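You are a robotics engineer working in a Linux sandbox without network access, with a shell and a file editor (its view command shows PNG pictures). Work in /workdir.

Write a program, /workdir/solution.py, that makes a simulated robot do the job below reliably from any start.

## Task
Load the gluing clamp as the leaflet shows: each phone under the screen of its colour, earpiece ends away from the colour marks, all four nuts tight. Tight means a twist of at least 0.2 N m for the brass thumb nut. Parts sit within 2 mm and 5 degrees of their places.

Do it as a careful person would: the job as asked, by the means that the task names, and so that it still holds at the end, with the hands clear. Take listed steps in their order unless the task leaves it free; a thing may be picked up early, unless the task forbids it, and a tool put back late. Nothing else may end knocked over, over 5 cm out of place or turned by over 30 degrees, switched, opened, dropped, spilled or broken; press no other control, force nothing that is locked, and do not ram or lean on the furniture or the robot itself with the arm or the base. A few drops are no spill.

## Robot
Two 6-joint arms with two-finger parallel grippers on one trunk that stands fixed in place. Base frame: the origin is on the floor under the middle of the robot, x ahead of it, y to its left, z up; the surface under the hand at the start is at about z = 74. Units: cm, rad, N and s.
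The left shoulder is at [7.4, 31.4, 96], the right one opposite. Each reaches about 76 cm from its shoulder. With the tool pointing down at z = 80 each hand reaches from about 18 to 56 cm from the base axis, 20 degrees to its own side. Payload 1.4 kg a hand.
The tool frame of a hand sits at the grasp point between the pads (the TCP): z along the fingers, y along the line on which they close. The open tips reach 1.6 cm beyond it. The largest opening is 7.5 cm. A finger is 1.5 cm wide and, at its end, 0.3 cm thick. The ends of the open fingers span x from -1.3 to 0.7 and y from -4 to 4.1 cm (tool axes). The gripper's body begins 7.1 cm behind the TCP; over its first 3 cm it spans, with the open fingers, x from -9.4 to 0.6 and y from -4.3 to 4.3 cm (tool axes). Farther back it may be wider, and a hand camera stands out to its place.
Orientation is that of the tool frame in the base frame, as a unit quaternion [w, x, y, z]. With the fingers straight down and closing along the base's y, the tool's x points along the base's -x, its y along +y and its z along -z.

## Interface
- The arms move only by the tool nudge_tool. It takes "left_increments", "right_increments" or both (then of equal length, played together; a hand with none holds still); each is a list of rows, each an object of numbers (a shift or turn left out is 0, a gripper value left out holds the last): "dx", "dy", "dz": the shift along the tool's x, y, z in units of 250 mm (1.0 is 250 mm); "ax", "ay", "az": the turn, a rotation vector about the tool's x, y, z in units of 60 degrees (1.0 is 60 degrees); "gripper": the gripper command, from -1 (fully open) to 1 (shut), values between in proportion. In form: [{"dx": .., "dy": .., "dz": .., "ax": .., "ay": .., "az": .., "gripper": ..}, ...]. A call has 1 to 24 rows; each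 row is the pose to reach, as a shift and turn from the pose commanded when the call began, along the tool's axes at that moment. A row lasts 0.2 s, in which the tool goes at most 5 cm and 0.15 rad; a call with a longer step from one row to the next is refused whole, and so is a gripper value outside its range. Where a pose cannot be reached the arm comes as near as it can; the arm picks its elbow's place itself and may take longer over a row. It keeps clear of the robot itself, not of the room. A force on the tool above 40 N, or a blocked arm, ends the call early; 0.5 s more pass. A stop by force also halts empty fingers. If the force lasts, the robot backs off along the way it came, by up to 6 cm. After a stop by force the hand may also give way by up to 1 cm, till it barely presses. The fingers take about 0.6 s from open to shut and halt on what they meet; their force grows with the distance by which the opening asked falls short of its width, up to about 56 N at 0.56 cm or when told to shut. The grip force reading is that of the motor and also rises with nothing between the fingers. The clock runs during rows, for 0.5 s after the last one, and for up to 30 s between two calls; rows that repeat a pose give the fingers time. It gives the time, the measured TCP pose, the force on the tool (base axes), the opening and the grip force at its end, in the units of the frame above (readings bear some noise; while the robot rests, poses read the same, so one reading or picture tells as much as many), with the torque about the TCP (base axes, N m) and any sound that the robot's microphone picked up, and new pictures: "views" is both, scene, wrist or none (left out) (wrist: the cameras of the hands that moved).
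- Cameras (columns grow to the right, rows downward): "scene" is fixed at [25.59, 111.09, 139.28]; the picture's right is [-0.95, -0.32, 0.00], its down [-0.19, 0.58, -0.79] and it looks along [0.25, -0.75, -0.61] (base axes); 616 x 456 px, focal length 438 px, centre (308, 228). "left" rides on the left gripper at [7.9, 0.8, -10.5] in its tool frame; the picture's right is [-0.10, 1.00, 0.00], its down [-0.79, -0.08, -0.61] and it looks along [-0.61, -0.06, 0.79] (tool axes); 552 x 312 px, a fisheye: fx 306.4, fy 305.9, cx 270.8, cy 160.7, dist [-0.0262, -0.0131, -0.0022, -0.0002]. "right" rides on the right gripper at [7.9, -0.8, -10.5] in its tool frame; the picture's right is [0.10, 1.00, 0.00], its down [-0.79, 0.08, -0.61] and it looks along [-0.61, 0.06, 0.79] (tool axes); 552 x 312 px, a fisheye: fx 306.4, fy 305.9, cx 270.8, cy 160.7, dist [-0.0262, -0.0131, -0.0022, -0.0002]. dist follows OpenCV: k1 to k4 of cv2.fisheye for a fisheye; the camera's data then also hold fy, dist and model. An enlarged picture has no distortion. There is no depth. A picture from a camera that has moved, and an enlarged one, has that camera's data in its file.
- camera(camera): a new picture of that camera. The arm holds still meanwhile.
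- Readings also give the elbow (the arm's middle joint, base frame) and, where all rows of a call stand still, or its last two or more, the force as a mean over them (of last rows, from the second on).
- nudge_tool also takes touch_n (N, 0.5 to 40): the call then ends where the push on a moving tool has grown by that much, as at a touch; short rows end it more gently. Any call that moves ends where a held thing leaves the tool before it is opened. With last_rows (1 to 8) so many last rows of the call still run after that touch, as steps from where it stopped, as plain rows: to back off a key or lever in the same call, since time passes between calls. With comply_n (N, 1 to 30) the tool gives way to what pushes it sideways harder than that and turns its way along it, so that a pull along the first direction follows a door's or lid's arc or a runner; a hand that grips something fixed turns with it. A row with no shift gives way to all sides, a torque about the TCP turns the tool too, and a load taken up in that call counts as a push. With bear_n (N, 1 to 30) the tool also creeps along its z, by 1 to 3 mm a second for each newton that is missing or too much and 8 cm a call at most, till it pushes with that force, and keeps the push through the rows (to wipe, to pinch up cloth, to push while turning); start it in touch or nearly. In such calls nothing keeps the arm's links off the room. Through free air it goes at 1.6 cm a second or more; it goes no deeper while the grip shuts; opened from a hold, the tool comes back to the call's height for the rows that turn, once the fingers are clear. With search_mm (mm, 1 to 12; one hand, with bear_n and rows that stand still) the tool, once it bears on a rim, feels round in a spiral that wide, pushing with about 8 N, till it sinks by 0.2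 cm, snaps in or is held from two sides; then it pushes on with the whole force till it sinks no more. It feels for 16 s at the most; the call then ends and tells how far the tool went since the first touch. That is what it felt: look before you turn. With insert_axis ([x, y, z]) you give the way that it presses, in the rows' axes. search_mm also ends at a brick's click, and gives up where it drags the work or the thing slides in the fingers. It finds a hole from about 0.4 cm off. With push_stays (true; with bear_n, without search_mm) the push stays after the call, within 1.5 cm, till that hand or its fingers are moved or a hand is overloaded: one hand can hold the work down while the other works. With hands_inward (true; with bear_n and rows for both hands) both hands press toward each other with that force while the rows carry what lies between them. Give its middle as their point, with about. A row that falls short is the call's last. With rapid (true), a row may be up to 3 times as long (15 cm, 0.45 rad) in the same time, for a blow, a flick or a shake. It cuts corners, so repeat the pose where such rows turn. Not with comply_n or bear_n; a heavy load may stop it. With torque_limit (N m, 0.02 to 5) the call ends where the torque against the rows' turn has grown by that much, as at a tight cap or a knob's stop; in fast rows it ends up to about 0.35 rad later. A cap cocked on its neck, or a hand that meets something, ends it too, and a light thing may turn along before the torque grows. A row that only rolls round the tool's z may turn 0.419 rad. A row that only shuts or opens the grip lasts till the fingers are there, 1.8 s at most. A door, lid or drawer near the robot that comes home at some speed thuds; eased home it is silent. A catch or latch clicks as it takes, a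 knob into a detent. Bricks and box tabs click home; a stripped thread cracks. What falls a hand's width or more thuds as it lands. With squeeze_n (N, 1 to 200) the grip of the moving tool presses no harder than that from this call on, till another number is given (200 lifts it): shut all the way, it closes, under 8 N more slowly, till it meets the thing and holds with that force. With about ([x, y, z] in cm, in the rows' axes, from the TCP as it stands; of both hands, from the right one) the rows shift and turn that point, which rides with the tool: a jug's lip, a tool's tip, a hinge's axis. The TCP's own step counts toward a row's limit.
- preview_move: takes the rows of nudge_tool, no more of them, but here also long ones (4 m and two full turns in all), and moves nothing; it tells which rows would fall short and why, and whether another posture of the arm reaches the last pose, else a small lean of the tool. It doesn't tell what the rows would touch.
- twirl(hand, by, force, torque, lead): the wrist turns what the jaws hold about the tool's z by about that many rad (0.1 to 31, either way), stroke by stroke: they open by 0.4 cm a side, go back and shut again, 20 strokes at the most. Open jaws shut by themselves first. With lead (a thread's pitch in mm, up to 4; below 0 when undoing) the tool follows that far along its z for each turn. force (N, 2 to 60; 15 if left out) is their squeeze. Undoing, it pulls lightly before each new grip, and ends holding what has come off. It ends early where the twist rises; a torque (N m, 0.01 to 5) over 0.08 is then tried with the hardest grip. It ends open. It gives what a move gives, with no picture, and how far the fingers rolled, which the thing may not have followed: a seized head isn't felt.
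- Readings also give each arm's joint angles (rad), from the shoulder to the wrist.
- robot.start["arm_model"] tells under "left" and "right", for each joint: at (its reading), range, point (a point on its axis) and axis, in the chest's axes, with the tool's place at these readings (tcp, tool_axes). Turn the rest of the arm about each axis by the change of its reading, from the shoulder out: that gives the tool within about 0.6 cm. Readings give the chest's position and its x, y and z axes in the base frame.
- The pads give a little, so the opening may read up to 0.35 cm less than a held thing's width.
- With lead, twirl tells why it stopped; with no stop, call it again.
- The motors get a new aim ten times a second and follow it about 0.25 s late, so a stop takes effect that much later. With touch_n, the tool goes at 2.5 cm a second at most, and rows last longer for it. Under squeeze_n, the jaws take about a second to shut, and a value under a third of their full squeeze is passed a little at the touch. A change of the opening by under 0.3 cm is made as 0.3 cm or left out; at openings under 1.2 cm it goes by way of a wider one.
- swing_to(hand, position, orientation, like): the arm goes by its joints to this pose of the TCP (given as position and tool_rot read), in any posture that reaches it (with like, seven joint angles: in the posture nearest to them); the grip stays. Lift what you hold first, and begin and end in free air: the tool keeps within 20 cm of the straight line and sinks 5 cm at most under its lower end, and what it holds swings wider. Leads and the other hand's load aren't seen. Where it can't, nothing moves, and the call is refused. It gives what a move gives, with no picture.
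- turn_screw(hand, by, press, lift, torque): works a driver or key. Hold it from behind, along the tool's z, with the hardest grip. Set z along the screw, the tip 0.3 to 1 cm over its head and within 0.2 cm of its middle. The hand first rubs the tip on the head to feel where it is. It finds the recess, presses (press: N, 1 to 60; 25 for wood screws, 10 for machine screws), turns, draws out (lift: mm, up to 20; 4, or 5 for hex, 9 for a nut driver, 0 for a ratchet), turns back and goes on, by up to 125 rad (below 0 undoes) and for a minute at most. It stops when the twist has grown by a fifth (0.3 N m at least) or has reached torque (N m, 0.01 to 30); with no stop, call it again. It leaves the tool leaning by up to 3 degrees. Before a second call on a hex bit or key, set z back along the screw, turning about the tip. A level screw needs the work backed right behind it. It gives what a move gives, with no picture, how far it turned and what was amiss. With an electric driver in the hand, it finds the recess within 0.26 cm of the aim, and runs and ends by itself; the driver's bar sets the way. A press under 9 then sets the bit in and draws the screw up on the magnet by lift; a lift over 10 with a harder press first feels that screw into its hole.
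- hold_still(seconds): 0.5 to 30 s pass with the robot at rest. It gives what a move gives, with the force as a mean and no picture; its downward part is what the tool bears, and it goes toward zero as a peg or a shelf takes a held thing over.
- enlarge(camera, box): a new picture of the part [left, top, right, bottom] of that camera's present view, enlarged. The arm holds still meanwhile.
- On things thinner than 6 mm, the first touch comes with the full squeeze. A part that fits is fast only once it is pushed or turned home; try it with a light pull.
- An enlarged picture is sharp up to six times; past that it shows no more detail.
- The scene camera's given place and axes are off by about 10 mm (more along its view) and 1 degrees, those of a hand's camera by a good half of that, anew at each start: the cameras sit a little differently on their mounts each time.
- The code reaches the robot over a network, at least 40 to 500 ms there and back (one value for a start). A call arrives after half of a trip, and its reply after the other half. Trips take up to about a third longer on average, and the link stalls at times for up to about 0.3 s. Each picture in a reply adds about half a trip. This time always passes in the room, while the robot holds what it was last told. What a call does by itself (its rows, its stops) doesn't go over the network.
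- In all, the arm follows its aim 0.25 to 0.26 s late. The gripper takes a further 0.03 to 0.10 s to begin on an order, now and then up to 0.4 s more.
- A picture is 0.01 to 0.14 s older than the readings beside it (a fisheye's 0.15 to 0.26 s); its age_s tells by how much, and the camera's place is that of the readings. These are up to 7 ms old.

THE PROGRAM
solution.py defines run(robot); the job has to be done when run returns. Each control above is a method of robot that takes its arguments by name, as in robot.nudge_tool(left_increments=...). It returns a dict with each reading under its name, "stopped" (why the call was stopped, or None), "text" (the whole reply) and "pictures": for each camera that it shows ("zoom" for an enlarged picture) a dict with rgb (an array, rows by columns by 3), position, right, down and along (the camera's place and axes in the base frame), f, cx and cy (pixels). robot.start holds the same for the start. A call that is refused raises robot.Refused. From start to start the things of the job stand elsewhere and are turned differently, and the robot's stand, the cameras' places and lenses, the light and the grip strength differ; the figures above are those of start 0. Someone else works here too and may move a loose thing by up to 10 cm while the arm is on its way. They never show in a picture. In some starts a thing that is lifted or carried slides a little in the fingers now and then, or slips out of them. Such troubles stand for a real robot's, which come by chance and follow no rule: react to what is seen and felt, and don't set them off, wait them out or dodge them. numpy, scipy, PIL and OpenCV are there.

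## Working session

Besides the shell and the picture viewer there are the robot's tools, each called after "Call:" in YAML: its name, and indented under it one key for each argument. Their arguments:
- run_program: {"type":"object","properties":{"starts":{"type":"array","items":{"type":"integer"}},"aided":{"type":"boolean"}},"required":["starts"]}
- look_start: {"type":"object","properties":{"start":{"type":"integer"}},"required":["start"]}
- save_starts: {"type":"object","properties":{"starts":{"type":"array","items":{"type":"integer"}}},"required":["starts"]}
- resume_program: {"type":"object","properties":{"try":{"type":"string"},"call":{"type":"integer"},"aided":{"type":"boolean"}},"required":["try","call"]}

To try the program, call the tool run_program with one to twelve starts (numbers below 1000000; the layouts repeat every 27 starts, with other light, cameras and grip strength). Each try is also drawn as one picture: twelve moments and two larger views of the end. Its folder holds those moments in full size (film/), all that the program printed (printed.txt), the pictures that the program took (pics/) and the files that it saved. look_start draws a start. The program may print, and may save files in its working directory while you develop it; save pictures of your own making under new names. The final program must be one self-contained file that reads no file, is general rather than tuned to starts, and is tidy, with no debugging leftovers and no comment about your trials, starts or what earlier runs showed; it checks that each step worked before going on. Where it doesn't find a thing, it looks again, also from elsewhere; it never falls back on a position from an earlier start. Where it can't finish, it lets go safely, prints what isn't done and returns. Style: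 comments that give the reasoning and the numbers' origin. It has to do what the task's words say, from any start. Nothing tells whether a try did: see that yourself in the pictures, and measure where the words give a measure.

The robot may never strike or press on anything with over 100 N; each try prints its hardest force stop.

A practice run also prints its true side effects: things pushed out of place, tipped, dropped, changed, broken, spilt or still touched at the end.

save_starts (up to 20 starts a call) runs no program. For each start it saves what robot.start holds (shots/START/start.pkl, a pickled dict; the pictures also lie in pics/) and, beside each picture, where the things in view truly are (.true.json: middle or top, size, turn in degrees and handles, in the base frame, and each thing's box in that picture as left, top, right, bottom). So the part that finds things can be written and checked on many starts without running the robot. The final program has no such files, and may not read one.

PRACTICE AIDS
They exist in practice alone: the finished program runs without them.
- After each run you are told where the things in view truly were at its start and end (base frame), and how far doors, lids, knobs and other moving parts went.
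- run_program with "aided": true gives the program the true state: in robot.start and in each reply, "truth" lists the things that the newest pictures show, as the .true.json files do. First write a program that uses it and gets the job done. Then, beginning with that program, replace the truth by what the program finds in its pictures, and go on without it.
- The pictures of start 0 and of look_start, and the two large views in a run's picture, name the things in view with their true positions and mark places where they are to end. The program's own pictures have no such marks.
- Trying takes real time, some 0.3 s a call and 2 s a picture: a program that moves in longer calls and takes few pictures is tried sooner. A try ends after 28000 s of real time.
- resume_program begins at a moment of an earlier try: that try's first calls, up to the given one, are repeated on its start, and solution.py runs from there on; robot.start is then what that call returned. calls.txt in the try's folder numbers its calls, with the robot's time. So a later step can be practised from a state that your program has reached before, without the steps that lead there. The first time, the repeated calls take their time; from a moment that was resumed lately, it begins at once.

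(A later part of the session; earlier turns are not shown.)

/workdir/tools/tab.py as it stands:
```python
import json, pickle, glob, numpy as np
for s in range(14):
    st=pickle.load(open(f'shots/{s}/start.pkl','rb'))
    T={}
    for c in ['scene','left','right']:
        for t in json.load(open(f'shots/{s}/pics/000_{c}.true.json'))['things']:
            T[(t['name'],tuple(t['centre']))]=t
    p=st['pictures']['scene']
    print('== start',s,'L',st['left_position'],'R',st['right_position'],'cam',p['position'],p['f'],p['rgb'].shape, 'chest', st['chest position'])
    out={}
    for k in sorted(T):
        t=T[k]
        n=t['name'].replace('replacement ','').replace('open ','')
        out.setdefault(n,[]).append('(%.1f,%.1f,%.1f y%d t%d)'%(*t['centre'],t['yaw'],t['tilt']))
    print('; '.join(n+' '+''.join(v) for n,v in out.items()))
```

```bash
cd /workdir; cat src/60_bench.py src/70_hands.py; cat dev/wrap.py dev/x3.py; cat tools/build.sh
```

```text
# ---------------------------------------------------------------- the bench

# Spreads of a guess, as `fit` takes them: before the arm is calibrated, and of a thing lying at rest.
LOOSE, LYING = (2.0, 2.0, 0.08, 0.1), (1.0, 0.3, 0.03, 0.1)


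class Thing:
    def __init__(self, shape, T):
        self.shape, self.T = shape, T
        self.seat = None  # its pose in the bed's frame, once it is in place

    def covers(self, point, margin=0.0):
        return (np.abs(apply(inv(self.T), point)[:2]) < self.shape.half + margin).all()


class Bench:
    """Knows where the things are, in one world frame to which both arms are calibrated."""

    # Views over each arm's half of the table, as `Arm.polar` takes them, and others for a second look.
    SWEEP = [(-40, 24, 94, 25, -8), (-40, 39, 93, 20, 0), (0, 38, 92, -15, 0),
             (0, 22, 94, 0, -8), (40, 27, 94, -25, -8), (35, 40, 92, -25, 0)]
    SECOND_SWEEP = [(-55, 34, 95, 0, 0), (-25, 45, 90, 0, 10), (-20, 30, 92, -40, -5), (-15, 26, 90, 70, 0),
                    (20, 30, 92, 45, -5), (20, 45, 90, 0, 10), (50, 42, 92, 10, 0)]

    def __init__(self, robot):
        self.robot = robot
        self.left, self.right = self.arms = Arm(robot, 'left'), Arm(robot, 'right')
        self.level = 74.0  # the table's height as the task gives it; the calibration refines it
        self.bed, self.things = None, []

    def travel(self, arm, goal, **options):
        """Takes an empty hand to the goal over everything; the other arm makes way first."""
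        other = self.arms[arm is self.left]
        rest = other.polar(-40, 26, self.level + 21)
        if norm(other.T[:3, 3] - rest[:3, 3]) > 5:
            other.go(*self.route(other, rest))
        arm.go(*self.route(arm, goal), **options)

    def route(self, arm, goal):
        """A nut on a stud's tip reaches 8.2 cm over the table, and the fingertips 1.6 below the TCP."""
        ends, z = (arm.T, goal), self.level + 11.5
        if norm((goal - arm.T)[:2, 3]) < 4 and norm(gap(*ends)[3:]) < 0.3:
            return [goal]
        return [arm.within_reach(shift(z=z - T[2, 3]) @ T) for T in ends if T[2, 3] < z - 1] + [goal]

    def tour(self, arm, goals):
        pictures = []
        for goal in goals:
            try:
                self.travel(arm, goal)
                pictures.append(arm.look())
            except Trouble as trouble:
                print('A view is left out:', trouble)
        return pictures

    def circle_round(self, arm, point):
        """Views that turn each joint differently, so that their errors can be told apart."""
        return self.tour(arm, [arm.view(point, distance, arm.bearing(point) + yaw * DEG, tilt * DEG)
                               for distance, yaw, tilt in ((23, -55, 0), (27, -20, 25), (21, 0, 0), (23, 55, 0))])

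    def detect(self, picture, shapes, trust):
        """The things of these shapes that the picture shows; of two in one place the likelier counts."""
        x, y, _ = picture.ground((270, 110), self.level)
        found = []
        for shape in shapes:
            for T in picture.candidates(shape, shift(x, y, self.level + shape.top), 28, COUNT.get(shape, 1) + 2):
                seen = picture.sight(shape, T, 0.6, trust)
                if seen.colour > 0.6:
                    seen = self.other_ways(picture, shape, seen, trust)
                if seen.merit > 0.76 and seen.share > 0.55 and seen.cover > 0.55 and seen.count > 20:
                    found.append((Thing(shape, seen.T), seen))
        kept = []
        for thing, seen in sorted(found, key=lambda f: -f[1].merit):
            if thing.shape is BED or not any(other.shape is not BED and self.overlap(thing, other) for other, _ in kept):
                kept.append((thing, seen))
        return kept

    @staticmethod
    def overlap(a, b):
        return a.covers(b.T[:3, 3], 0.5) or b.covers(a.T[:3, 3], 0.5)

    @staticmethod
    def other_ways(picture, shape, seen, trust, others=()):
        """The templates tell neither a screen's ends apart, nor how a nut leans or lies on its rim."""
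        tries = [seen]
        if shape.kind == 'screen':
            tries.append(picture.sight(shape, seen.T @ turn(z=np.pi), 0.4, trust, others))
        if shape is NUT and seen.share < 0.9:
            middle = seen.T[:3, 3] - (0, 0, 0.3)
            tries += [picture.sight(NUT, pose(middle, rot((*axis, 0))), 0.5, (1.0, 0.3, 0.3, 0.05), others)
                      for axis in np.vstack([circle(0.6, 6), [(0, 0)]])]
        return max(tries, key=lambda s: s.share - 0.05 * slope(s.T))

    def calibrate(self, sightings):
        """Finds the arms' errors under which all views agree on where each landmark lies flat."""
        shapes = list(dict.fromkeys(shape for _, shape, _ in sightings))
        first = {shape: seen.T for _, shape, seen in reversed(sightings)}
        # What the error model leaves over is about 0.1 cm and 0.003 rad.
        floor = np.diag([0.1] * 3 + [0.003] * 3) ** 2
        terms = [(self.arms.index(p.arm), p.q, shapes.index(shape), inv(p.arm.true(p.q)) @ seen.T,
                  np.linalg.inv(np.linalg.cholesky(4 * seen.spread + floor))) for p, shape, seen in sightings]
        spreads = np.tile([0.04] * 6 + [0.012] * 3 + [0.008] * 3 + [0.25] * 3, 2)

        def misses(x):
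            errors, places = x[:30].reshape(2, 15), x[31:].reshape(-1, 3)
            marks = [flat(u, v, x[30] + shape.top, yaw) for shape, (u, v, yaw) in zip(shapes, places)]
            out = np.array([W @ gap(marks[k], self.arms[i].true(q, errors[i]) @ T) for i, q, k, T, W in terms])
            # A landmark that was mistaken or moved must not pull the rest.
            out /= (1 + (out ** 2).sum(1, keepdims=True) / 12) ** 0.4
            return np.r_[out.ravel(), x[:30] / spreads, (x[30] - 74.0) / 0.3]
        start = np.r_[self.left.errors, self.right.errors, self.level,
                      np.ravel([(*first[shape][:2, 3], heading(first[shape])) for shape in shapes])]
        x = least_squares(misses, start, x_scale='jac', max_nfev=30, ftol=1e-4).x
        self.left.errors, self.right.errors, self.level = x[:15], x[15:30], x[30]
        note('calibrated', x[30], '\n', x[:12] / DEG, x[12:15], '\n', x[15:27] / DEG, x[27:30], '\n', norm(misses(x)[:-31].reshape(-1, 6)))  # dev
        return {shape: flat(u, v, x[30] + shape.top, yaw) for shape, (u, v, yaw) in zip(shapes, x[31:].reshape(-1, 3))}

    def landmarks(self, pictures):
        """Sightings of the things that there is only one of."""
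        shapes = [BED, *PHONE.values(), *SCREEN.values()]
        return [(picture, thing.shape, seen) for picture in pictures
                for thing, seen in self.detect(picture.arm.locate(picture), shapes, LOOSE)
                if seen.share > 0.7 and seen.merit > 0.82]

    def survey(self):
        pictures, sightings = [], []
        for arm in (self.right, self.left):
            taken = self.tour(arm, [arm.polar(*view) for view in self.SWEEP])
            arm.settle_in(taken)
            found = self.landmarks(taken)
            if len(found) < 3 or not any(shape is BED for _, shape, _ in sightings + found) and arm is self.left:
                more = self.tour(arm, [arm.polar(*view) for view in self.SECOND_SWEEP])
                taken, found = taken + more, found + self.landmarks(more)
            # The left arm loads the bed, so it is calibrated there; the right one at the screens.
            near = [seen.T[:3, 3] for _, shape, seen in found if shape.kind == ('bed', 'screen')[arm is self.right]]
            more = self.circle_round(arm, np.median(near, axis=0)) if near else []
            pictures, sightings = pictures + taken + more, sightings + found + self.landmarks(more)
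        if not any(shape is BED for _, shape, _ in sightings):
            raise Trouble('the clamp bed was not found')
        self.bed = Thing(BED, self.calibrate(sightings)[BED])
        self.take_stock(pictures)

    def take_stock(self, pictures):
        """Enters the loose things that the pictures show, in place of those that they contradict."""
        groups = []
        found = [f for picture in pictures for f in self.detect(picture.arm.locate(picture), COUNT, LYING)]
        for thing, seen in sorted(found, key=lambda f: np.trace(f[1].spread[:3, :3]) / (f[1].merit - 0.7) ** 2):
            u, v, _ = apply(inv(self.bed.T), thing.T[:3, 3])
            # Behind the bed stands the leaflet, with drawings of all the parts.
            if u > 12 and abs(v) < 24 or any(t.seat is not None and t.covers(thing.T[:3, 3]) for t in self.things):
                continue
            vote = (seen.merit - 0.7) * seen.cover
            for group in groups:
                if group[1].shape is thing.shape and norm((group[1].T - thing.T)[:2, 3]) < 1.5 and (
                        thing.shape is NUT or abs(wrap(heading(group[1].T) - heading(thing.T), thing.shape.period)) < 0.3):
                    group[0] += vote
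                    break
            else:
                groups.append([vote, thing])
        stock = [thing for thing in self.things if thing.seat is not None]
        for thing in [group[1] for group in sorted(groups, key=lambda g: -g[0])] + self.things:
            if thing.seat is None and sum(t.shape is thing.shape for t in stock) < COUNT[thing.shape] and not any(
                    t.seat is None and self.overlap(thing, t) for t in stock):
                stock.append(thing)
        self.things = stock
        note('stock', *['\n  %s %s %.0f t%.0f v%.2f' % (g[1].shape.name, g[1].T[:3, 3], heading(g[1].T) / DEG, slope(g[1].T) / DEG, g[0]) + ' -' * (g[1] not in stock) for g in groups])  # dev

    def bodies(self, but=None):
        """What may hide a thing's edges."""
        return [(t.shape.solids[0], t.T) for t in self.things if t is not but]

    def spot(self, picture, thing, radius, trust=LYING):
        """Looks for a thing within the radius of its last place, and takes the nearest good match."""
        shape, found = thing.shape, []
        others = [body for body in self.bodies(thing) if 2 < norm((body[1] - thing.T)[:3, 3]) < 16 and radius < 5]
        yaws = heading(thing.T) + np.arange(-3, 4) * 0.6 / norm(shape.half) if radius < 5 and shape.period else None
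        for T in picture.candidates(shape, shift(*thing.T[:3, 3]), radius, 3, others, yaws) + [thing.T]:
            seen = self.other_ways(picture, shape, picture.sight(shape, T, 0.5, trust, others), trust, others)
            taken = any(t is not thing and t.shape is shape and norm((t.T - seen.T)[:2, 3]) < 1.5 for t in self.things)
            note('  spot?', shape.name, seen.share, seen.colour, seen.cover, seen.count, gap(thing.T, seen.T))  # dev
            if seen.share > 0.55 and seen.merit > 0.66 and seen.cover > 0.35 and seen.count > 30 and not taken:
                found.append(seen)
        if found:
            seen = max(found, key=lambda s: s.merit - 0.01 * norm((s.T - thing.T)[:2, 3]))
            shown(picture, shape, seen)  # dev
            thing.T = seen.T
        return bool(found)

    def spot_bed(self, picture):
        """Refreshes the bed's pose, and with it those of the things in place on it."""
        others = self.bodies()
        seen = picture.sight(BED, self.bed.T, 0.5, (0.5, 0.3, 0.015, 0.03), others)
        if seen.share < 0.7:
            tries = picture.candidates(BED, self.bed.T, 6, 2, others, np.arange(-8, 9) * 0.03)
            seen = max([seen] + [picture.sight(BED, T, 0.6, (1.0, 0.3, 0.015, 0.05), others) for T in tries],
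                       key=lambda s: s.share)
        note('  bed', seen.share, seen.count, gap(self.bed.T, seen.T), np.sqrt(np.diag(seen.spread))[:3])  # dev
        shown(picture, BED, seen)  # dev
        if seen.share < 0.5 or seen.count < 50:
            return False
        self.bed.T = seen.T
        for thing in self.things:
            if thing.seat is not None:
                thing.T = self.bed.T @ thing.seat
        return True

    def obstacles(self, but):
        """Points on everything that a hand could run into."""
        points = [apply(t.T, t.shape.skin) for t in self.things + [self.bed] if t is not but]
        # The front edge of the robot's trunk, as preview_move reports it.
        return np.vstack(points + [np.c_[np.full(100, 14.0), np.arange(-50, 50), np.full(100, 82.0)]])


# ---------------------------------------------------------------- moving the parts

TIP = np.array([FACE, 0, 1.6])  # between the fingers' lowest corners
SQUEEZE = {'phone': 20, 'screen': 12, 'pad': 6, 'platen': 20, 'bar': 50, 'nut': 20}
CLOSE_UP = (115, 0, 427, 312)  # the square of the fisheye's picture round the fingers


def lifted(T, height):
    return shift(z=height) @ T


def pinch(shape, along, yaw, tilt, lean=0.0):
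    """The tool's pose in a flat part's frame, with the tips level with its underside."""
    return shift(z=-shape.thick) @ turn(z=yaw) @ shift(along) @ tool_axes(0, tilt, lean) @ shift(*-TIP)


def pinches(shape):
    """Ways to hold a flat part across its width, each with a cost, cheapest first."""
    ways = []
    for tilt in np.array([0, 8, 16, 23, 29, 34, 39]) * DEG:
        for along in np.arange(-3.5, 1.6, 0.5) * (2 if shape is BAR else 1):
            # The patch of contact lies ahead of the tips' corners, the less so the more they tilt.
            # A hold a little short of the middle lets the camera see both ends.
            cost = (tilt / 0.5) ** 2 + ((along + 1.5 - tilt) / (shape.half[0] / 2.5)) ** 2
            for lean in (0, -0.05, 0.05, -0.1, 0.1) if shape is BAR else (0,):
                ways += [(cost + 30 * abs(lean), pinch(shape, along, yaw, tilt, lean)) for yaw in (0, np.pi)]
    return sorted(ways, key=lambda way: way[0])


class Hands(Bench):
    """Picks flat parts up and lays them down."""

    def span(self, shape):
        """The opening to go round a part: little, for there is little room beside the studs."""
        return 2 * shape.half[1] + 0.9

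    def pose_cost(self, arm, T, opening, obstacles):
        """How awkward a tool pose is; infinite where it is out of reach or runs into something."""
        slack = min(arm.slack(arm.solve(P)) for P in (T, lifted(T, 2)))
        if slack < 0:
            return np.inf
        above = obstacles[(obstacles[:, 2] > apply(T, TIP)[2] + 0.3) & (norm(obstacles[:, :2] - T[:2, 3]) < 19)]
        points = apply(inv(T), above)
        room = min(body.clearance(points).min(initial=9) for body in finger_bodies(opening) + [CAMERA_BODY])
        return np.inf if room < -0.15 else 3 * ramp(room, 0.7, -0.15) ** 2 + 1.5 * ramp(slack, 0.3, 0) ** 2

    def best_hold(self, arm, thing, start, end):
        """The cheapest (cost, hold, end pose) to take a thing from one pose to another, or None."""
        obstacles, opening, best = self.obstacles(thing), self.span(thing.shape), (np.inf,)
        ends = [end] + [end @ turn(z=np.pi)] * (thing.shape.period < 4)
        for cost, hold in pinches(thing.shape):
            if cost > best[0]:
                break
            cost += self.pose_cost(arm, start @ hold, opening, obstacles)
            for T in ends if cost < best[0] else ():
                total = cost + self.pose_cost(arm, T @ hold, opening, obstacles)
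                if total < best[0]:
                    best = total, hold, T
        return best if best[0] < np.inf else None

    def hover(self, arm, held, goal, height):
        """Comes down onto a height over the goal; from the same side each time, the lag is the same."""
        T = goal @ inv(held)
        above = [arm.within_reach(lifted(T, height + 1.5))] * int((arm.T - T)[2, 3] < height + 1.2)
        arm.go(*above, lifted(T, height), speed=1.5)

    def approach(self, arm, thing, hold):
        """Looks at a thing from over the hold. False where it lies too differently for the plan."""
        planned = thing.T
        self.travel(arm, arm.within_reach(lifted(thing.T @ hold @ shift(1.0, 0, -1.5), 3.0)), opening=self.span(thing.shape))
        picture = arm.look()
        if not (self.spot(picture, thing, 2.5) or self.spot(picture, thing, 13)):
            raise Trouble(f'the {thing.shape.name} is not where it was')
        d = gap(planned, thing.T)
        return norm(d[:2]) < 1.2 and abs(wrap(d[5], thing.shape.period)) < 0.1

    def pick(self, arm, thing, hold):
        """Returns the thing's pose in the tool frame."""
        shape, back = thing.shape, inv(hold)
        self.hover(arm, back, thing.T, shape.thick + 0.5)
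        if not self.spot(arm.look(CLOSE_UP), thing, 1.5):
            raise Trouble(f'the {shape.name} is not between the fingers')
        arm.trim(back, thing.T, 0.12)
        arm.lower((arm.T @ back - thing.T)[2, 3] - (0.15 if shape.kind == 'screen' else 0))
        self.spot(arm.look(CLOSE_UP), thing, 1.0)
        note('before grip', gap(thing.T @ hold, arm.T))  # dev
        arm.grip(0, SQUEEZE[shape.kind])
        note('gripped', arm.opening, arm.reply[arm.side + '_grip_force'], gap(thing.T @ hold, arm.T))  # dev
        if abs(arm.opening + 0.1 - 2 * shape.half[1]) > 0.5:
            raise Trouble(f'the fingers missed the {shape.name}')
        held = inv(arm.T) @ thing.T
        held[1, 3] = 0
        arm.go(arm.within_reach(lifted(arm.T, 2.5)), speed=1.5)
        return self.spot_held(arm, arm.look(CLOSE_UP), thing, held)

    def spot_held(self, arm, picture, thing, held):
        """Refreshes the pose in the hand: a part may slide along the fingers or tip between them."""
        thing.T, trust = arm.T @ held, (0.3, 0.3, 0.05, 0.03)
        seen = picture.sight(thing.shape, thing.T, 0.3, trust)
        if seen.share < 0.75:
            guesses = [thing.T @ shift(u, 0, w) @ turn(y=tip) for u in (-1.2, -0.5, 0, 0.5, 1.2)
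                       for w in (0, -0.4) for tip in (-0.25, -0.1, 0, 0.1, 0.25)]
            seen = max([seen] + [picture.sight(thing.shape, T, 0.4, trust) for T in guesses], key=lambda s: s.share)
        note('  held', seen.share, seen.colour, seen.count, gap(thing.T, seen.T), np.sqrt(np.diag(seen.spread))[:3])  # dev
        shown(picture, thing.shape, seen)  # dev
        if seen.share < 0.5:
            raise Trouble(f'the {thing.shape.name} is not seen in the fingers')
        thing.T = seen.T
        return inv(arm.T) @ seen.T

    def carry(self, arm, thing, held, goal):
        """Low over the mat and round the studs, by a lane before the bed, so a slip does no harm."""
        ends = arm.T @ held, goal
        z = max(T[2, 3] for T in ends) + 2.5
        a, b = (apply(inv(self.bed.T), T[:3, 3]) for T in ends)
        stops = [(a, ends[0])] if z > ends[0][2, 3] + 3.3 else []
        if abs(b[1]) < 16 and abs(a[1]) > 16:
            stops += [((-14, np.sign(a[1]) * 21, 0), goal), ((-14, b[1] / 2, 0), goal), ((-5, b[1] * 0.7, 0), goal)]
        arm.go(*[arm.within_reach(pose((*apply(self.bed.T, p)[:2], z), T[:3, :3]) @ inv(held)) for p, T in stops],
               arm.within_reach(lifted(goal, 2.5) @ inv(held)))

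    def put(self, arm, thing, held, seat):
        """Lays the held thing at a pose given in the bed's frame."""
        def look():
            nonlocal held
            picture = arm.look(CLOSE_UP)
            held = self.spot_held(arm, picture, thing, held)
            self.spot_bed(picture)
            miss = gap(self.bed.T @ seat, thing.T)
            note('miss', miss * [1, 1, 1, 57, 57, 57])  # dev
            return miss
        self.carry(arm, thing, held, self.bed.T @ seat)
        look()
        self.hover(arm, held, self.bed.T @ seat, 0.7)
        for _ in range(4):
            miss = look()
            if arm.trim(held, self.bed.T @ seat, 0.04) == 0:
                break
        arm.lower(miss[2])
        look()
        arm.look()
        arm.grip(self.span(thing.shape))
        picture = arm.look(CLOSE_UP)
        self.spot(picture, thing, 1.0)
        self.spot_bed(picture)
        note('released', gap(self.bed.T @ seat, thing.T) * [1, 1, 1, 57, 57, 57])  # dev
        arm.go(arm.within_reach(lifted(arm.T, 4)), speed=1.5)
        thing.seat = inv(self.bed.T) @ thing.T
        return thing


# ---- dev wrapper
import pickle, time, base64, zlib, sys, traceback
np.set_printoptions(suppress=True, precision=2, linewidth=220, floatmode='fixed')
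LOG = None
NOTES = sys.stdout
def note(*a):
    print('[%d %.0f]' % (LOG.n, LOG.t) if LOG else '', *[('%.2f' % x if isinstance(x, (float, np.floating)) else x) for x in a], file=NOTES, flush=True)
class Log:
    def __init__(s, robot):
        s.r = robot; s.L = []; s.start = robot.start; s.Refused = robot.Refused; s.n = 0; s.t = 0; s.seen = []
        s.add('start', {}, robot.start, 0)
    def add(s, n, k, r, dt):
        pics = {c: dict({a: b for a, b in p.items() if a != 'rgb'}, png=cv2.imencode('.png', np.asarray(p['rgb']))[1]) for c, p in (r.get('pictures') or {}).items()}
        s.L.append((n, k, dict({a: b for a, b in r.items() if a not in ('pictures', 'text')}, real=dt), pics)); s.t = r.get('time_s', s.t)
    def __getattr__(s, n):
        if n.startswith('__'): raise AttributeError(n)
        f = getattr(s.r, n)
        def g(**k):
            t = time.time()
            try: r = f(**k)
            except s.Refused as e:
                note('REFUSED', n, e); raise
            s.n += 1; s.add(n, k, r, time.time() - t); return r
        return g
    def __reduce__(s): return (get_log, ())
    def save(s): pickle.dump(s.L, open('log.pkl', 'wb')); pickle.dump(s.seen, open('seen.pkl', 'wb'))
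def shown(p, shape, seen): LOG.seen.append((p.n, shape.name, inv(p.T) @ seen.T, seen.share, inv(p.hand[0][1]) @ p.T, p.opening))
def get_log(): return LOG
real_run = globals().get('run')
def run(robot):
    global LOG, NOTES
    NOTES = open('notes.txt', 'w')
    LOG = Log(robot); t = time.time(); c = time.process_time()
    try: (globals().get('experiment') or real_run)(LOG)
    except Exception: traceback.print_exc(file=sys.stdout)
    finally:
        note('END real %.0f cpu %.0f' % (time.time() - t, time.process_time() - c)); LOG.save()
def experiment(robot):
    H = Hands(robot); H.survey(); L = H.left
    for shape, c, w in [(PHONE[c], c, 0.8) for c in ('gold', 'blue')] + [(SCREEN[c], c, 1.1) for c in ('blue',)] + [(PAD, 'blue', 1.9), (PLATEN, 'blue', 2.7)]:
        seat = shift(0, NEST_V[c], w)
        for i in range(3):
            plans = [(H.best_hold(L, t, t.T, H.bed.T @ seat), t) for t in H.things if t.shape is shape and t.seat is None]
            (cost, hold, end), thing = min([p for p in plans if p[0]], key=lambda p: p[0][0])
            note('PLAN', shape.name, cost, hold[:3, 3], slope(hold) / DEG)
            if H.approach(L, thing, hold): break
        held = H.pick(L, thing, hold)
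        H.put(L, thing, held, seat @ turn(z=np.pi * round(abs(heading(inv(H.bed.T) @ end)) / np.pi)))
#!/bin/bash
# build.sh [experiment.py] : dev build;  build.sh final : final build
cd /workdir
if [ "$1" = final ]; then cat src/[0-9]*.py | grep -v '# dev$' > solution.py
else cat src/[0-9]*.py dev/wrap.py "$@" > solution.py; fi
python3 -m py_compile solution.py && wc -l solution.py
```

```bash
cd /workdir; python3 tools/tab.py; cat tools/lp.py tools/ov.py tmp/s1.py tmp/s2.py; nproc; free -g
```

```text
== start 0 L [21.33, 50.89, 98.57] R [26.92, -2.29, 96.27] cam [ 25.59 111.09 139.28] 437.5 (456, 616, 3) chest [0.01, -0.01, 96.01]
black platen (53.3,9.0,74.8 y-90 t0)(54.3,-18.8,74.6 y160 t2)(59.9,-4.4,74.8 y83 t0); blue screen (37.1,0.0,75.4 y-90 t0); brass thumb nut (28.2,40.0,75.1 y-109 t0); gluing clamp bed (51.7,30.0,77.6 y-90 t0); gold screen (37.1,-9.0,75.4 y-90 t0); blue phone (35.8,73.0,74.8 y-110 t0); gold phone (37.1,51.0,74.8 y-90 t0); white phone (35.2,60.7,74.8 y94 t0); orange foam pad (49.4,59.3,74.8 y-102 t0)(53.3,51.0,74.8 y-90 t0)(53.3,69.0,74.8 y-90 t0); red clamp bar (34.9,30.0,74.9 y-90 t0)(39.5,30.0,74.9 y-90 t0); white screen (37.1,9.0,75.4 y-90 t0)
== start 1 L [30.33, 14.54, 99.05] R [31.17, -11.05, 96.21] cam [ -4.52  73.65 159.47] 558.7 (456, 616, 3) chest [-0.01, -0.01, 95.99]
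black platen (46.1,-17.8,74.8 y104 t0)(48.3,-6.0,74.8 y-90 t0)(49.2,-30.6,74.8 y-120 t4); blue screen (32.1,-15.0,75.4 y-90 t0); brass thumb nut (22.2,21.6,74.7 y-7 t0); gluing clamp bed (46.7,15.0,77.6 y-90 t0); gold screen (32.1,-24.0,75.4 y-90 t0); blue phone (31.4,57.3,74.8 y46 t0); gold phone (32.1,36.0,74.8 y-90 t0); white phone (32.1,45.0,74.8 y-90 t0); orange foam pad (47.9,39.7,74.8 y-67 t0)(48.3,60.5,74.8 y34 t3)(53.1,49.2,74.8 y-81 t0); red clamp bar (29.9,15.0,74.9 y-90 t0)(34.5,15.0,74.9 y-90 t0); white screen (32.1,-6.0,75.4 y-90 t0)
== start 2 L [24.99, 47.32, 95.86] R [32.0, -9.01, 96.19] cam [ 34.17 -78.68 109.37] 571.9 (456, 616, 3) chest [0.01, -0.0, 96.0]
black platen (54.9,-27.2,74.7 y11 t3)(58.3,-10.0,74.8 y-90 t0)(58.3,-1.0,74.8 y-90 t0); blue screen (42.1,-10.0,75.4 y-90 t0); brass thumb nut (35.2,33.0,75.1 y-120 t0); gluing clamp bed (56.7,20.0,77.6 y-90 t0); gold screen (42.1,-19.0,75.4 y-90 t0); blue phone (42.1,59.0,74.8 y-90 t0); gold phone (42.1,41.0,74.8 y-90 t0); white phone (42.1,50.0,74.8 y-90 t0); orange foam pad (55.1,64.1,74.8 y28 t0)(58.3,41.0,74.8 y-90 t0)(58.3,50.0,74.8 y-90 t0); red clamp bar (39.9,20.0,74.9 y-90 t0)(44.5,20.0,74.9 y-90 t0); white screen (42.1,-1.0,75.4 y-90 t0)
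== start 3 L [23.93, 48.72, 101.77] R [27.97, -43.53, 98.38] cam [  0.87 -35.84 173.28] 472.9 (456, 616, 3) chest [0.0, 0.02, 96.0]
black platen (47.5,-11.8,74.8 y-158 t0)(53.4,-26.1,74.7 y179 t3)(60.0,-12.2,74.8 y-156 t0); blue screen (37.1,-10.0,75.4 y-90 t0); brass thumb nut (27.0,28.5,75.0 y84 t47); gluing clamp bed (51.7,20.0,77.6 y-90 t0); gold screen (37.1,-19.0,75.4 y-90 t0); blue phone (31.1,65.5,74.8 y-50 t3); gold phone (37.1,41.0,74.8 y-90 t0); white phone (37.1,50.0,74.8 y-90 t0); orange foam pad (53.3,41.0,74.8 y-90 t0)(53.3,50.0,74.8 y-90 t0)(53.3,61.9,74.8 y111 t0); red clamp bar (34.9,20.0,74.9 y-90 t0)(39.5,20.0,74.9 y-90 t0); white screen (37.1,-1.0,75.4 y-90 t0)
== start 4 L [24.67, 48.33, 95.89] R [32.03, -9.33, 96.19] cam [-79.05 -98.13 227.3 ] 626.4 (456, 616, 3) chest [-0.02, -0.01, 95.99]
black platen (51.9,-20.8,74.8 y16 t0)(58.3,-1.0,74.8 y-90 t0)(65.0,-11.1,74.8 y-85 t0); blue screen (42.1,-10.0,75.4 y-90 t0); brass thumb nut (32.0,31.8,74.7 y42 t0); gluing clamp bed (56.7,20.0,77.6 y-90 t0); gold screen (42.1,-19.0,75.4 y-90 t0); blue phone (37.0,64.2,74.8 y158 t0); gold phone (42.1,41.0,74.8 y-90 t0); white phone (36.6,48.3,74.8 y90 t0); orange foam pad (58.3,41.0,74.8 y-90 t0)(58.3,50.0,74.8 y-90 t0)(58.3,59.0,74.8 y-90 t0); red clamp bar (39.9,20.0,74.9 y-90 t0)(44.5,20.0,74.9 y-90 t0); white screen (42.1,-1.0,75.4 y-90 t0)
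== start 5 L [26.71, 45.41, 95.91] R [30.28, -13.89, 96.16] cam [-44.48 -96.33 198.09] 626.4 (456, 616, 3) chest [0.01, -0.01, 95.99]
black platen (48.2,-31.6,74.7 y-135 t3)(48.3,-6.0,74.8 y-90 t0)(53.4,-19.2,74.8 y84 t0); blue screen (32.1,-15.0,75.4 y-90 t0); brass thumb nut (22.5,35.0,75.0 y142 t24); gluing clamp bed (46.7,15.0,77.6 y-90 t0); gold screen (32.1,-24.0,75.4 y-90 t0); blue phone (26.3,56.9,74.8 y45 t0); gold phone (32.1,36.0,74.8 y-90 t0); white phone (32.1,45.0,74.8 y-90 t0); orange foam pad (48.3,36.0,74.8 y-90 t0)(48.3,45.0,74.8 y-90 t0)(48.5,59.5,74.8 y45 t0); red clamp bar (29.9,15.0,74.9 y-90 t0)(34.5,15.0,74.9 y-90 t0); white screen (32.1,-6.0,75.4 y-90 t0)
== start 6 L [34.76, 19.17, 96.27] R [34.71, -18.71, 96.16] cam [ 21.02  89.52 147.64] 428.7 (456, 616, 3) chest [-0.0, 0.01, 96.0]
black platen (58.3,-6.0,74.8 y-90 t0)(62.3,-29.4,74.8 y-4 t0)(64.8,-14.4,74.8 y98 t0); blue screen (42.1,-15.0,75.4 y-90 t0); brass thumb nut (32.1,38.5,74.9 y172 t15); gluing clamp bed (56.7,15.0,77.6 y-90 t0); gold screen (42.1,-24.0,75.4 y-90 t0); blue phone (44.0,59.7,74.8 y108 t0); gold phone (42.1,36.0,74.8 y-90 t0); white phone (42.1,45.0,74.8 y-90 t0); orange foam pad (57.5,58.8,74.8 y-164 t0)(58.3,36.0,74.8 y-90 t0)(58.3,45.0,74.8 y-90 t0); red clamp bar (39.9,15.0,74.9 y-90 t0)(44.5,15.0,74.9 y-90 t0); white screen (42.1,-6.0,75.4 y-90 t0)
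== start 7 L [25.21, 47.68, 95.9] R [31.8, -9.98, 96.18] cam [ -7.19  85.3  195.56] 565.6 (456, 616, 3) chest [-0.0, 0.0, 96.02]
black platen (48.1,-12.0,74.8 y149 t0)(53.3,-1.0,74.8 y-90 t0)(57.2,-25.7,74.7 y99 t5); blue screen (37.1,-10.0,75.4 y-90 t0); brass thumb nut (30.0,33.6,75.1 y-163 t0); gluing clamp bed (51.7,20.0,77.6 y-90 t0); gold screen (37.1,-19.0,75.4 y-90 t0); blue phone (36.8,64.0,74.8 y135 t0); gold phone (37.1,41.0,74.8 y-90 t0); white phone (37.1,50.0,74.8 y-90 t0); orange foam pad (53.3,41.0,74.8 y-90 t0)(53.3,50.0,74.8 y-90 t0)(55.4,61.7,74.8 y54 t0); red clamp bar (34.9,20.0,74.9 y-90 t0)(39.5,20.0,74.9 y-90 t0); white screen (37.1,-1.0,75.4 y-90 t0)
== start 8 L [34.63, 26.15, 96.13] R [29.38, -41.02, 96.0] cam [-13.88 119.99 165.75] 626.4 (456, 616, 3) chest [0.0, -0.0, 96.0]
black platen (52.7,-18.8,74.8 y144 t0)(58.3,-5.0,74.8 y-90 t0)(58.3,4.0,74.8 y-90 t0); blue screen (42.1,-5.0,75.4 y-90 t0); brass thumb nut (34.3,39.1,75.1 y167 t0); gluing clamp bed (56.7,25.0,77.6 y-90 t0); gold screen (42.1,-14.0,75.4 y-90 t0); blue phone (44.0,69.3,74.8 y162 t0); gold phone (44.1,46.7,74.8 y-99 t0); white phone (42.1,55.0,74.8 y-90 t0); orange foam pad (58.3,46.0,74.8 y-90 t0)(58.3,55.0,74.8 y-90 t0)(58.3,64.0,74.8 y-90 t0); red clamp bar (39.9,25.0,74.9 y-90 t0)(44.5,25.0,74.9 y-90 t0); white screen (42.1,4.0,75.4 y-90 t0)
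== start 9 L [35.77, 33.2, 96.1] R [26.81, -2.24, 96.27] cam [ 29.07 113.26 141.19] 484.2 (456, 616, 3) chest [0.01, 0.01, 96.01]
black platen (53.3,0.0,74.8 y-90 t0)(53.3,9.0,74.8 y-90 t0)(53.6,-12.6,74.8 y-177 t0); blue screen (37.1,0.0,75.4 y-90 t0); brass thumb nut (28.1,12.6,75.1 y18 t0); gluing clamp bed (51.7,30.0,77.6 y-90 t0); gold screen (37.1,-9.0,75.4 y-90 t0); blue phone (37.1,69.0,74.8 y-90 t0); gold phone (37.1,51.0,74.8 y-90 t0); white phone (37.1,60.0,74.8 y-90 t0); orange foam pad (53.3,51.0,74.8 y-90 t0)(53.3,60.0,74.8 y-90 t0)(58.7,72.4,74.8 y40 t0); red clamp bar (34.9,30.0,74.9 y-90 t0)(39.5,30.0,74.9 y-90 t0); white screen (37.1,9.0,75.4 y-90 t0)
== start 10 L [23.73, 48.97, 95.95] R [26.7, -4.72, 96.16] cam [ -3.13  93.96 194.13] 578.8 (456, 616, 3) chest [-0.01, 0.01, 96.01]
black platen (53.3,-5.0,74.8 y-90 t0)(53.3,4.0,74.8 y-90 t0)(54.6,-17.1,74.8 y81 t0); blue screen (37.1,-5.0,75.4 y-90 t0); brass thumb nut (29.4,66.0,75.1 y-133 t0); gluing clamp bed (51.7,25.0,77.6 y-90 t0); gold screen (37.1,-14.0,75.4 y-90 t0); blue phone (46.9,69.6,74.8 y179 t0); gold phone (37.1,46.0,74.8 y-90 t0); white phone (30.9,54.5,74.8 y-92 t0); orange foam pad (53.3,46.0,74.8 y-90 t0)(53.3,55.0,74.8 y-90 t0)(57.9,65.0,74.8 y173 t0); red clamp bar (34.9,25.0,74.9 y-90 t0)(39.5,25.0,74.9 y-90 t0); white screen (37.1,4.0,75.4 y-90 t0)
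== start 11 L [30.64, 24.97, 98.17] R [26.9, -3.86, 96.21] cam [-13.05  97.41 188.94] 560.7 (456, 616, 3) chest [-0.0, -0.01, 96.0]
black platen (53.3,9.0,74.8 y-90 t0)(53.8,-18.4,74.6 y82 t3)(58.0,0.3,74.8 y-103 t0); blue screen (37.1,0.0,75.4 y-90 t0); brass thumb nut (27.1,41.0,74.7 y155 t0); gluing clamp bed (51.7,30.0,77.6 y-90 t0); gold screen (37.1,-9.0,75.4 y-90 t0); blue phone (31.5,72.4,74.8 y76 t0); gold phone (34.8,53.0,74.8 y93 t0); white phone (39.3,61.6,74.8 y101 t0); orange foam pad (47.2,72.8,74.8 y-32 t0)(53.3,51.0,74.8 y-90 t0)(53.3,60.0,74.8 y-90 t0); red clamp bar (34.9,30.0,74.9 y-90 t0)(39.5,30.0,74.9 y-90 t0); white screen (37.1,9.0,75.4 y-90 t0)
== start 12 L [26.56, 45.6, 97.95] R [29.0, -16.33, 101.25] cam [ 47.63  87.72 161.12] 398.4 (456, 616, 3) chest [-0.0, -0.01, 96.0]
black platen (54.4,-31.9,74.7 y-75 t4)(63.3,-6.0,74.8 y-90 t0)(66.1,-14.4,74.8 y94 t0); blue screen (47.1,-15.0,75.4 y-90 t0); brass thumb nut (38.2,28.2,75.1 y-99 t0); gluing clamp bed (61.7,15.0,77.6 y-90 t0); gold screen (47.1,-24.0,75.4 y-90 t0); blue phone (47.1,58.2,74.8 y4 t0); gold phone (47.1,36.0,74.8 y-90 t0); white phone (47.1,45.0,74.8 y-90 t0); orange foam pad (63.3,36.0,74.8 y-90 t0)(63.3,45.0,74.8 y-90 t0)(65.8,59.9,74.8 y-131 t0); red clamp bar (44.9,15.0,74.9 y-90 t0)(49.5,15.0,74.9 y-90 t0); white screen (47.1,-6.0,75.4 y-90 t0)
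== start 13 L [28.41, 56.6, 96.23] R [26.47, -8.09, 101.88] cam [  6.55 109.61 187.06] 575.2 (456, 616, 3) chest [-0.01, 0.0, 96.0]
black platen (58.3,-22.0,74.7 y40 t3)(58.3,-5.0,74.8 y-90 t0)(58.3,4.0,74.8 y-90 t0); blue screen (42.1,-5.0,75.4 y-90 t0); brass thumb nut (35.6,33.7,75.1 y-25 t0); gluing clamp bed (56.7,25.0,77.6 y-90 t0); gold screen (42.1,-14.0,75.4 y-90 t0); blue phone (42.3,68.0,74.8 y55 t0); gold phone (42.1,46.0,74.8 y-90 t0); white phone (36.1,54.0,74.8 y-100 t0); orange foam pad (58.3,46.0,74.8 y-90 t0)(58.3,55.0,74.8 y-90 t0)(59.3,67.2,74.8 y37 t0); red clamp bar (39.9,25.0,74.9 y-90 t0)(44.5,25.0,74.9 y-90 t0); white screen (42.1,4.0,75.4 y-90 t0)
"usage: lp.py run cols scale idx...  : montage of logged pictures -> tmp/a.png (idx 'all' or a:b)"
import sys,pickle,numpy as np,cv2,glob
run,cols,sc=sys.argv[1],int(sys.argv[2]),float(sys.argv[3])
L=pickle.load(open(glob.glob(f'/workdir/runs/{run}*/log.pkl')[0],'rb')); ims=[]; idx=[]
for a in sys.argv[4:]:
    idx+=list(range(len(L))) if a=='all' else list(range(int(a.split(':')[0]),min(len(L),int(a.split(':')[1])+1))) if ':' in a else [int(a)]
for i in idx:
    for k,p in L[i][3].items():
        im=p['rgb'] if 'rgb' in p else cv2.imdecode(p['png'],1)
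        im=cv2.resize(np.asarray(im),None,fx=sc,fy=sc,interpolation=cv2.INTER_AREA if sc<1 else cv2.INTER_CUBIC).copy()
        cv2.putText(im,f'{i} {k}',(4,14),0,.5,(255,255,0),1); ims.append(im)
rows=[]
for r in range(0,len(ims),cols):
    R=ims[r:r+cols]; h=max(i.shape[0] for i in R)
    rows.append(np.hstack([np.pad(i,((0,h-i.shape[0]),(0,0),(0,0))) for i in R]))
w=max(r.shape[1] for r in rows)
cv2.imwrite('/workdir/tmp/a.png',np.vstack([np.pad(r,((0,0),(0,w-r.shape[1]),(0,0))) for r in rows])[...,::-1])
"usage: ov.py run cols scale idx|a:b ... : logged pictures with the fitted models -> tmp/a.png"
exec(open('/workdir/dev/common.py').read())
run,cols,sc=sys.argv[1],int(sys.argv[2]),float(sys.argv[3]); d=glob.glob(f'/workdir/runs/{run}*/')[0]
L=pickle.load(open(d+'log.pkl','rb')); S=pickle.load(open(d+'seen.pkl','rb')); ims=[]; idx=[]
SH={s.name:s for s in [BED,*COUNT]}
for a in sys.argv[4:]:
    idx+=list(range(int(a.split(':')[0]),min(len(L),int(a.split(':')[1])+1))) if ':' in a else [int(a)]
for i in idx:
    for k,p in L[i][3].items():
        p['rgb']=cv2.imdecode(p['png'],1); mine=[s for s in S if s[0]==i]; pic=Picture(p)
        if mine: pic.hand=[(b,inv(mine[0][4])) for b in finger_bodies(mine[0][5])]
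        im=pic.rgb.copy()
        for s in mine:
            others=[(SH[o[1]].solids[0],o[2]) for o in mine if o[1]!=s[1] and o[1]!='bed']
            e=pic.edges(SH[s[1]],s[2],.004,others)
            if e is None: continue
            P,al,rays,g,w=e; uv=pic.pixel(apply(s[2],P)); q=pic.pixel(rays*10)
            for a,b,ww in zip(uv,q,w): cv2.circle(im,tuple(int(v) for v in (a-.5)*16),12,(0,255,0) if ww>0 and norm(a-b)<1.2 else (255,0,255),-1,cv2.LINE_AA,4)
        im=cv2.resize(im,None,fx=sc,fy=sc,interpolation=cv2.INTER_AREA if sc<1 else cv2.INTER_CUBIC)
        cv2.putText(im,f'{i} '+' '.join('%s %d'%(s[1].split()[-1],100*s[3]) for s in mine),(4,14),0,.5,(255,255,0),1); ims.append(im)
sheet(ims,cols)
exec(open('dev/common.py').read())
LOG=None
def note(*a): pass
def shown(*a): pass
class Fake:
    def __init__(s,run):
        s.L=pickle.load(open(glob.glob(f'runs/{run}/log.pkl')[0],'rb'))
        for e in s.L:
            for p in e[3].values(): p['rgb']=cv2.imdecode(p['png'],1)
        s.start=dict(s.L[0][2],pictures=s.L[0][3])
    def camera(s,camera): return dict(pictures=s.L[s.i][3])
    def enlarge(s,camera,box): return dict(pictures=s.L[s.i][3])
    def pic(s,arms,i):
        n,k,r,p=s.L[i]; s.i=i; A=arms[k['camera']]
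        j=max(j for j in range(i) if 'left_opening' in s.L[j][2]); A.take(s.L[j][2])
        return A.look(k.get('box'))
NAMES={BED:'bed',PAD:'pad',PLATEN:'plat',BAR:'bar',NUT:'nut',**{v:'p'+k[0] for k,v in PHONE.items()},**{v:'s'+k[0] for k,v in SCREEN.items()}}
exec(open('tmp/s1.py').read())
np.set_printoptions(precision=2,floatmode='fixed')
def note(*a): print(*a)
for s in sys.argv[1:]:
    R=Fake(f'012_start{s}'); B=Bench(R); arms={a.side:a for a in B.arms}; t=time.time()
    P=[R.pic(arms,i) for i,e in enumerate(R.L) if e[0] in('camera',)]
    for A in B.arms: A.settle_in([p for p in P if p.arm is A][:6])
    S=B.landmarks(P); print(time.time()-t,[(p.arm.side[0],sh.name) for p,sh,_ in S])
    m=B.calibrate(S); B.bed=Thing(BED,m[BED]); print(time.time()-t,B.bed.T[:3,3],heading(B.bed.T)/DEG)
    B.take_stock(P); print(time.time()-t); pickle.dump([a.errors for a in B.arms],open(f'tmp/err{s}.pkl','wb'))
2
               total        used        free      shared  buff/cache   available
Mem:               3           0           3           0           0           3
Swap:              0           0           0
```

View /workdir/start0/pics/000_scene.png

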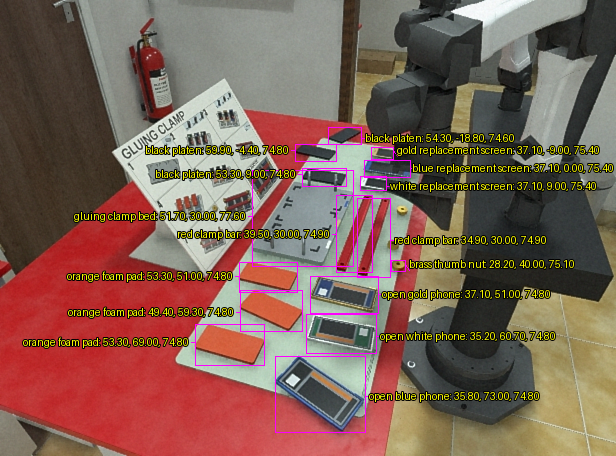

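```bash
cd /workdir; head -20 runs/013_start0/calls.txt; tail -3 runs/013_start0/calls.txt; tail -3 runs/013_start0/notes.txt; grep -n "PLAN\|gripped\|before grip\|lower\|released\|miss " runs/013_start0/notes.txt | grep -v " go " | cut -c1-170 | head -60; cat dev/common.py
```

```text
1 0.8 s swing_to
2 3.9 s nudge_tool
3 4.8 s swing_to
4 10.1 s nudge_tool
5 10.3 s camera
6 12.8 s nudge_tool
7 13.0 s camera
8 16.4 s nudge_tool
9 16.6 s camera
10 19.3 s nudge_tool
11 19.5 s camera
12 22.4 s nudge_tool
13 22.6 s camera
14 25.1 s nudge_tool
15 25.3 s camera
16 39.3 s nudge_tool
17 39.5 s camera
18 42.6 s nudge_tool
19 42.8 s camera
20 45.7 s nudge_tool
232 389.6 s nudge_tool
233 389.7 s enlarge
234 392.2 s nudge_tool
[233 390] released [-0.68 -0.08 -0.17 -0.11 -1.00 -0.20]
[234 392] go left [0.17 0.81 1.25 0.92 1.57 0.25] by [-0.00 -3.19 -3.79  6.97  0.00  0.00] miss [ 0.03  0.33 -0.16  0.01  0.09  0.00] [ 0.01  0.00 -0.18]
[234 392] END real 402 cpu 83
49:[45 111] PLAN gold phone 0.00 [-1.15  0.00  0.80] 180.00
61:[54 156] lower 1.35 3.83 [-0.44 -0.27 -0.97 -0.01  0.02 -0.00] [-0.6, -0.5, 4.8]
64:[55 156] before grip [ 0.32  0.04  0.35 -0.02 -0.01  0.01]
65:[56 157] gripped 5.89 13.90 [ 0.37  0.11  0.45 -0.01 -0.01  0.01]
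71:[60 165] miss [ 0.06  0.06  2.32 -0.05 -0.04  0.36]
75:[62 167] miss [-0.06  0.01  0.68 -0.07  0.19  0.19]
88:[73 180] miss [ 0.26 -0.23  0.55 -0.86 -0.66 -0.12]
93:[76 183] miss [ 0.25  0.04  0.54  0.03 -0.63 -0.10]
103:[84 192] miss [ 0.25  0.10  0.49  0.25 -0.64  0.09]
108:[89 199] lower 0.49 2.20 [-0.26  0.04 -0.59 -0.00  0.01  0.00] [0.2, -0.3, 1.0]
111:[90 199] miss [ 0.00 -0.00 -0.04 -0.09  0.05  0.08]
115:[93 201] released [ 0.02 -0.00 -0.19 -0.01 -0.15  0.04]
117:[94 204] PLAN blue phone 0.54 [-1.10  0.00  0.83] 164.00
130:[104 220] lower 1.08 2.88 [-0.38 -0.37 -0.82 -0.02  0.01  0.00] [0.4, 0.1, 4.1]
133:[105 220] before grip [-0.09 -0.12  0.25 -0.01 -0.01  0.00]
134:[106 222] gripped 6.16 14.30 [-0.12 -0.18  0.32 -0.01 -0.01  0.00]
140:[111 232] miss [-0.31  0.19  2.23  0.20  0.58  0.22]
144:[113 234] miss [-0.41  0.03  0.31  0.17  0.70 -0.01]
151:[118 240] miss [ 0.18 -0.19  0.37 -0.32 -0.65 -0.08]
156:[121 243] miss [ 0.16 -0.05  0.35  0.09 -0.62  0.03]
157:[122 245] lower 0.35 2.17 [-0.19  0.04 -0.59  0.00  0.01  0.00] [-2.2, 1.8, 1.4]
160:[123 245] miss [ 0.02 -0.03 -0.12  0.18  0.02  0.03]
164:[126 246] released [ 0.02 -0.03 -0.16  0.08 -0.16  0.06]
166:[127 249] PLAN blue screen 0.08 [-1.38  0.00  1.33] 172.00
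176:[134 261] lower 0.85 2.85 [-0.35  0.28 -0.99  0.02  0.02 -0.00] [-2.1, 0.1, 0.0]
179:[135 261] before grip [-0.03 -0.09 -0.04  0.01 -0.00 -0.00]
180:[136 263] gripped 5.77 13.90 [-0.08 -0.12  0.02  0.01 -0.00 -0.00]
186:[140 270] miss [ 0.04 -0.07  2.69 -0.27 -0.29  0.06]
190:[142 272] miss [-0.07 -0.04  0.67 -0.13  0.10  0.06]
203:[153 286] miss [ 0.27 -0.08  0.62 -0.21 -0.69  0.06]
204:[154 288] lower 0.62 2.50 [-0.25  0.03 -0.60  0.00  0.01 -0.00] [-0.8, 0.0, 2.8]
207:[155 288] miss [ 0.05 -0.05  0.10 -0.06 -0.07  0.05]
211:[158 289] released [ 0.01 -0.05 -0.18 -0.13 -0.06 -0.01]
213:[159 292] PLAN pad 0.09 [-1.38  0.00  0.83] 172.00
224:[167 305] lower 1.10 3.10 [-0.44 -0.07 -0.94 -0.01  0.02  0.00] [-4.1, -2.9, 2.7]
227:[168 305] before grip [-0.00 -0.09  0.19 -0.02 -0.01  0.00]
228:[169 307] gripped 4.99 6.50 [ 0.02  0.05  0.31 -0.02 -0.01  0.00]
234:[174 317] miss [ 0.10 -0.07  2.56  0.06 -0.12  0.06]
238:[176 319] miss [-0.06 -0.05  0.86  0.05 -0.08 -0.06]
246:[182 325] miss [ 0.33 -0.15  0.83 -0.42 -0.99 -0.11]
251:[185 328] miss [ 0.33 -0.05  0.82 -0.12 -0.97 -0.09]
252:[186 330] lower 0.82 2.86 [-0.33  0.11 -0.89  0.00  0.02  0.00] [-1.5, 0.6, 1.0]
255:[187 330] miss [ 0.03 -0.02  0.02 -0.10 -0.05 -0.23]
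259:[190 332] released [-0.15 -0.01 -0.19 -0.13 -0.01 -0.50]
261:[191 335] PLAN platen 0.08 [-1.38  0.00  0.83] 172.00
273:[199 347] lower 1.63 3.69 [-0.50  0.20 -1.43  0.01  0.03 -0.00] [-3.4, 2.3, 4.2]
276:[200 347] before grip [ 0.22  0.02  0.22  0.02 -0.00  0.00]
277:[201 348] gripped 5.50 15.00 [ 0.26 -0.10  0.34  0.02 -0.00  0.00]
283:[206 358] miss [-0.20 -0.02  2.30 -0.19  0.53  0.10]
287:[208 360] miss [ 0.36 -0.04  0.44  1.08  0.53  0.08]
291:[210 362] miss [ 0.16 -0.05  0.49  0.97 -0.13 -0.22]
300:[217 371] miss [-0.27 -0.10  0.31 -0.28  0.99  0.34]
311:[226 382] miss [0.53 0.06 0.24 1.12 0.31 0.12]
314:[229 387] lower 0.24 2.27 [-0.17 -0.02 -0.44  0.00  0.01 -0.00] [-2.9, 0.2, 1.1]
317:[230 387] miss [-0.73 -0.04 -0.02  0.07 -0.13  0.36]
321:[233 390] released [-0.68 -0.08 -0.17 -0.11 -1.00 -0.20]
import pickle,time,json,glob,sys
for f in sorted(glob.glob('/workdir/src/[1-9]*.py')): exec(compile(open(f).read(),f,'exec'))
np.set_printoptions(suppress=True,precision=3,linewidth=200)
def q2T(p,q): return pose(p,Rotation.from_quat([*q[1:],q[0]]).as_matrix())
def camT(d): return pose(d['position'],Rotation.from_matrix(np.array([d['right'],d['down'],d['along']],float).T).as_matrix())
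def overlay(pic,items,scale=2,others=()):
    im=cv2.resize(pic.rgb,None,fx=scale,fy=scale,interpolation=cv2.INTER_CUBIC)
    for shape,T,*lab in items:
        e=pic.edges(shape,T,.004,others)
        if e is None: continue
        P,al,rays,g,w=e; uv=pic.pixel(apply(T,P)); q=pic.pixel(pic.T[:3,3]+rays*10)
        for a,b,ww in zip(uv,q,w):
            cv2.circle(im,tuple(int(v) for v in (a*scale-.5)*16),12,(0,255,0) if ww>0 and norm(a-b)<1.2 else (255,0,255),-1,cv2.LINE_AA,4)
        if lab: cv2.putText(im,lab[0],tuple(int(v) for v in pic.pixel(T[:3,3])*scale-[25,0]),0,.45,(255,255,0),1,cv2.LINE_AA)
    return im
def sheet(ims,cols,out='/workdir/tmp/a.png'):
    rows=[]
    for r in range(0,len(ims),cols):
        R=ims[r:r+cols]; h=max(i.shape[0] for i in R); rows.append(np.hstack([np.pad(i,((0,h-i.shape[0]),(0,0),(0,0))) for i in R]))
    w=max(r.shape[1] for r in rows); cv2.imwrite(out,np.vstack([np.pad(r,((0,0),(0,w-r.shape[1]),(0,0))) for r in rows])[...,::-1])
```

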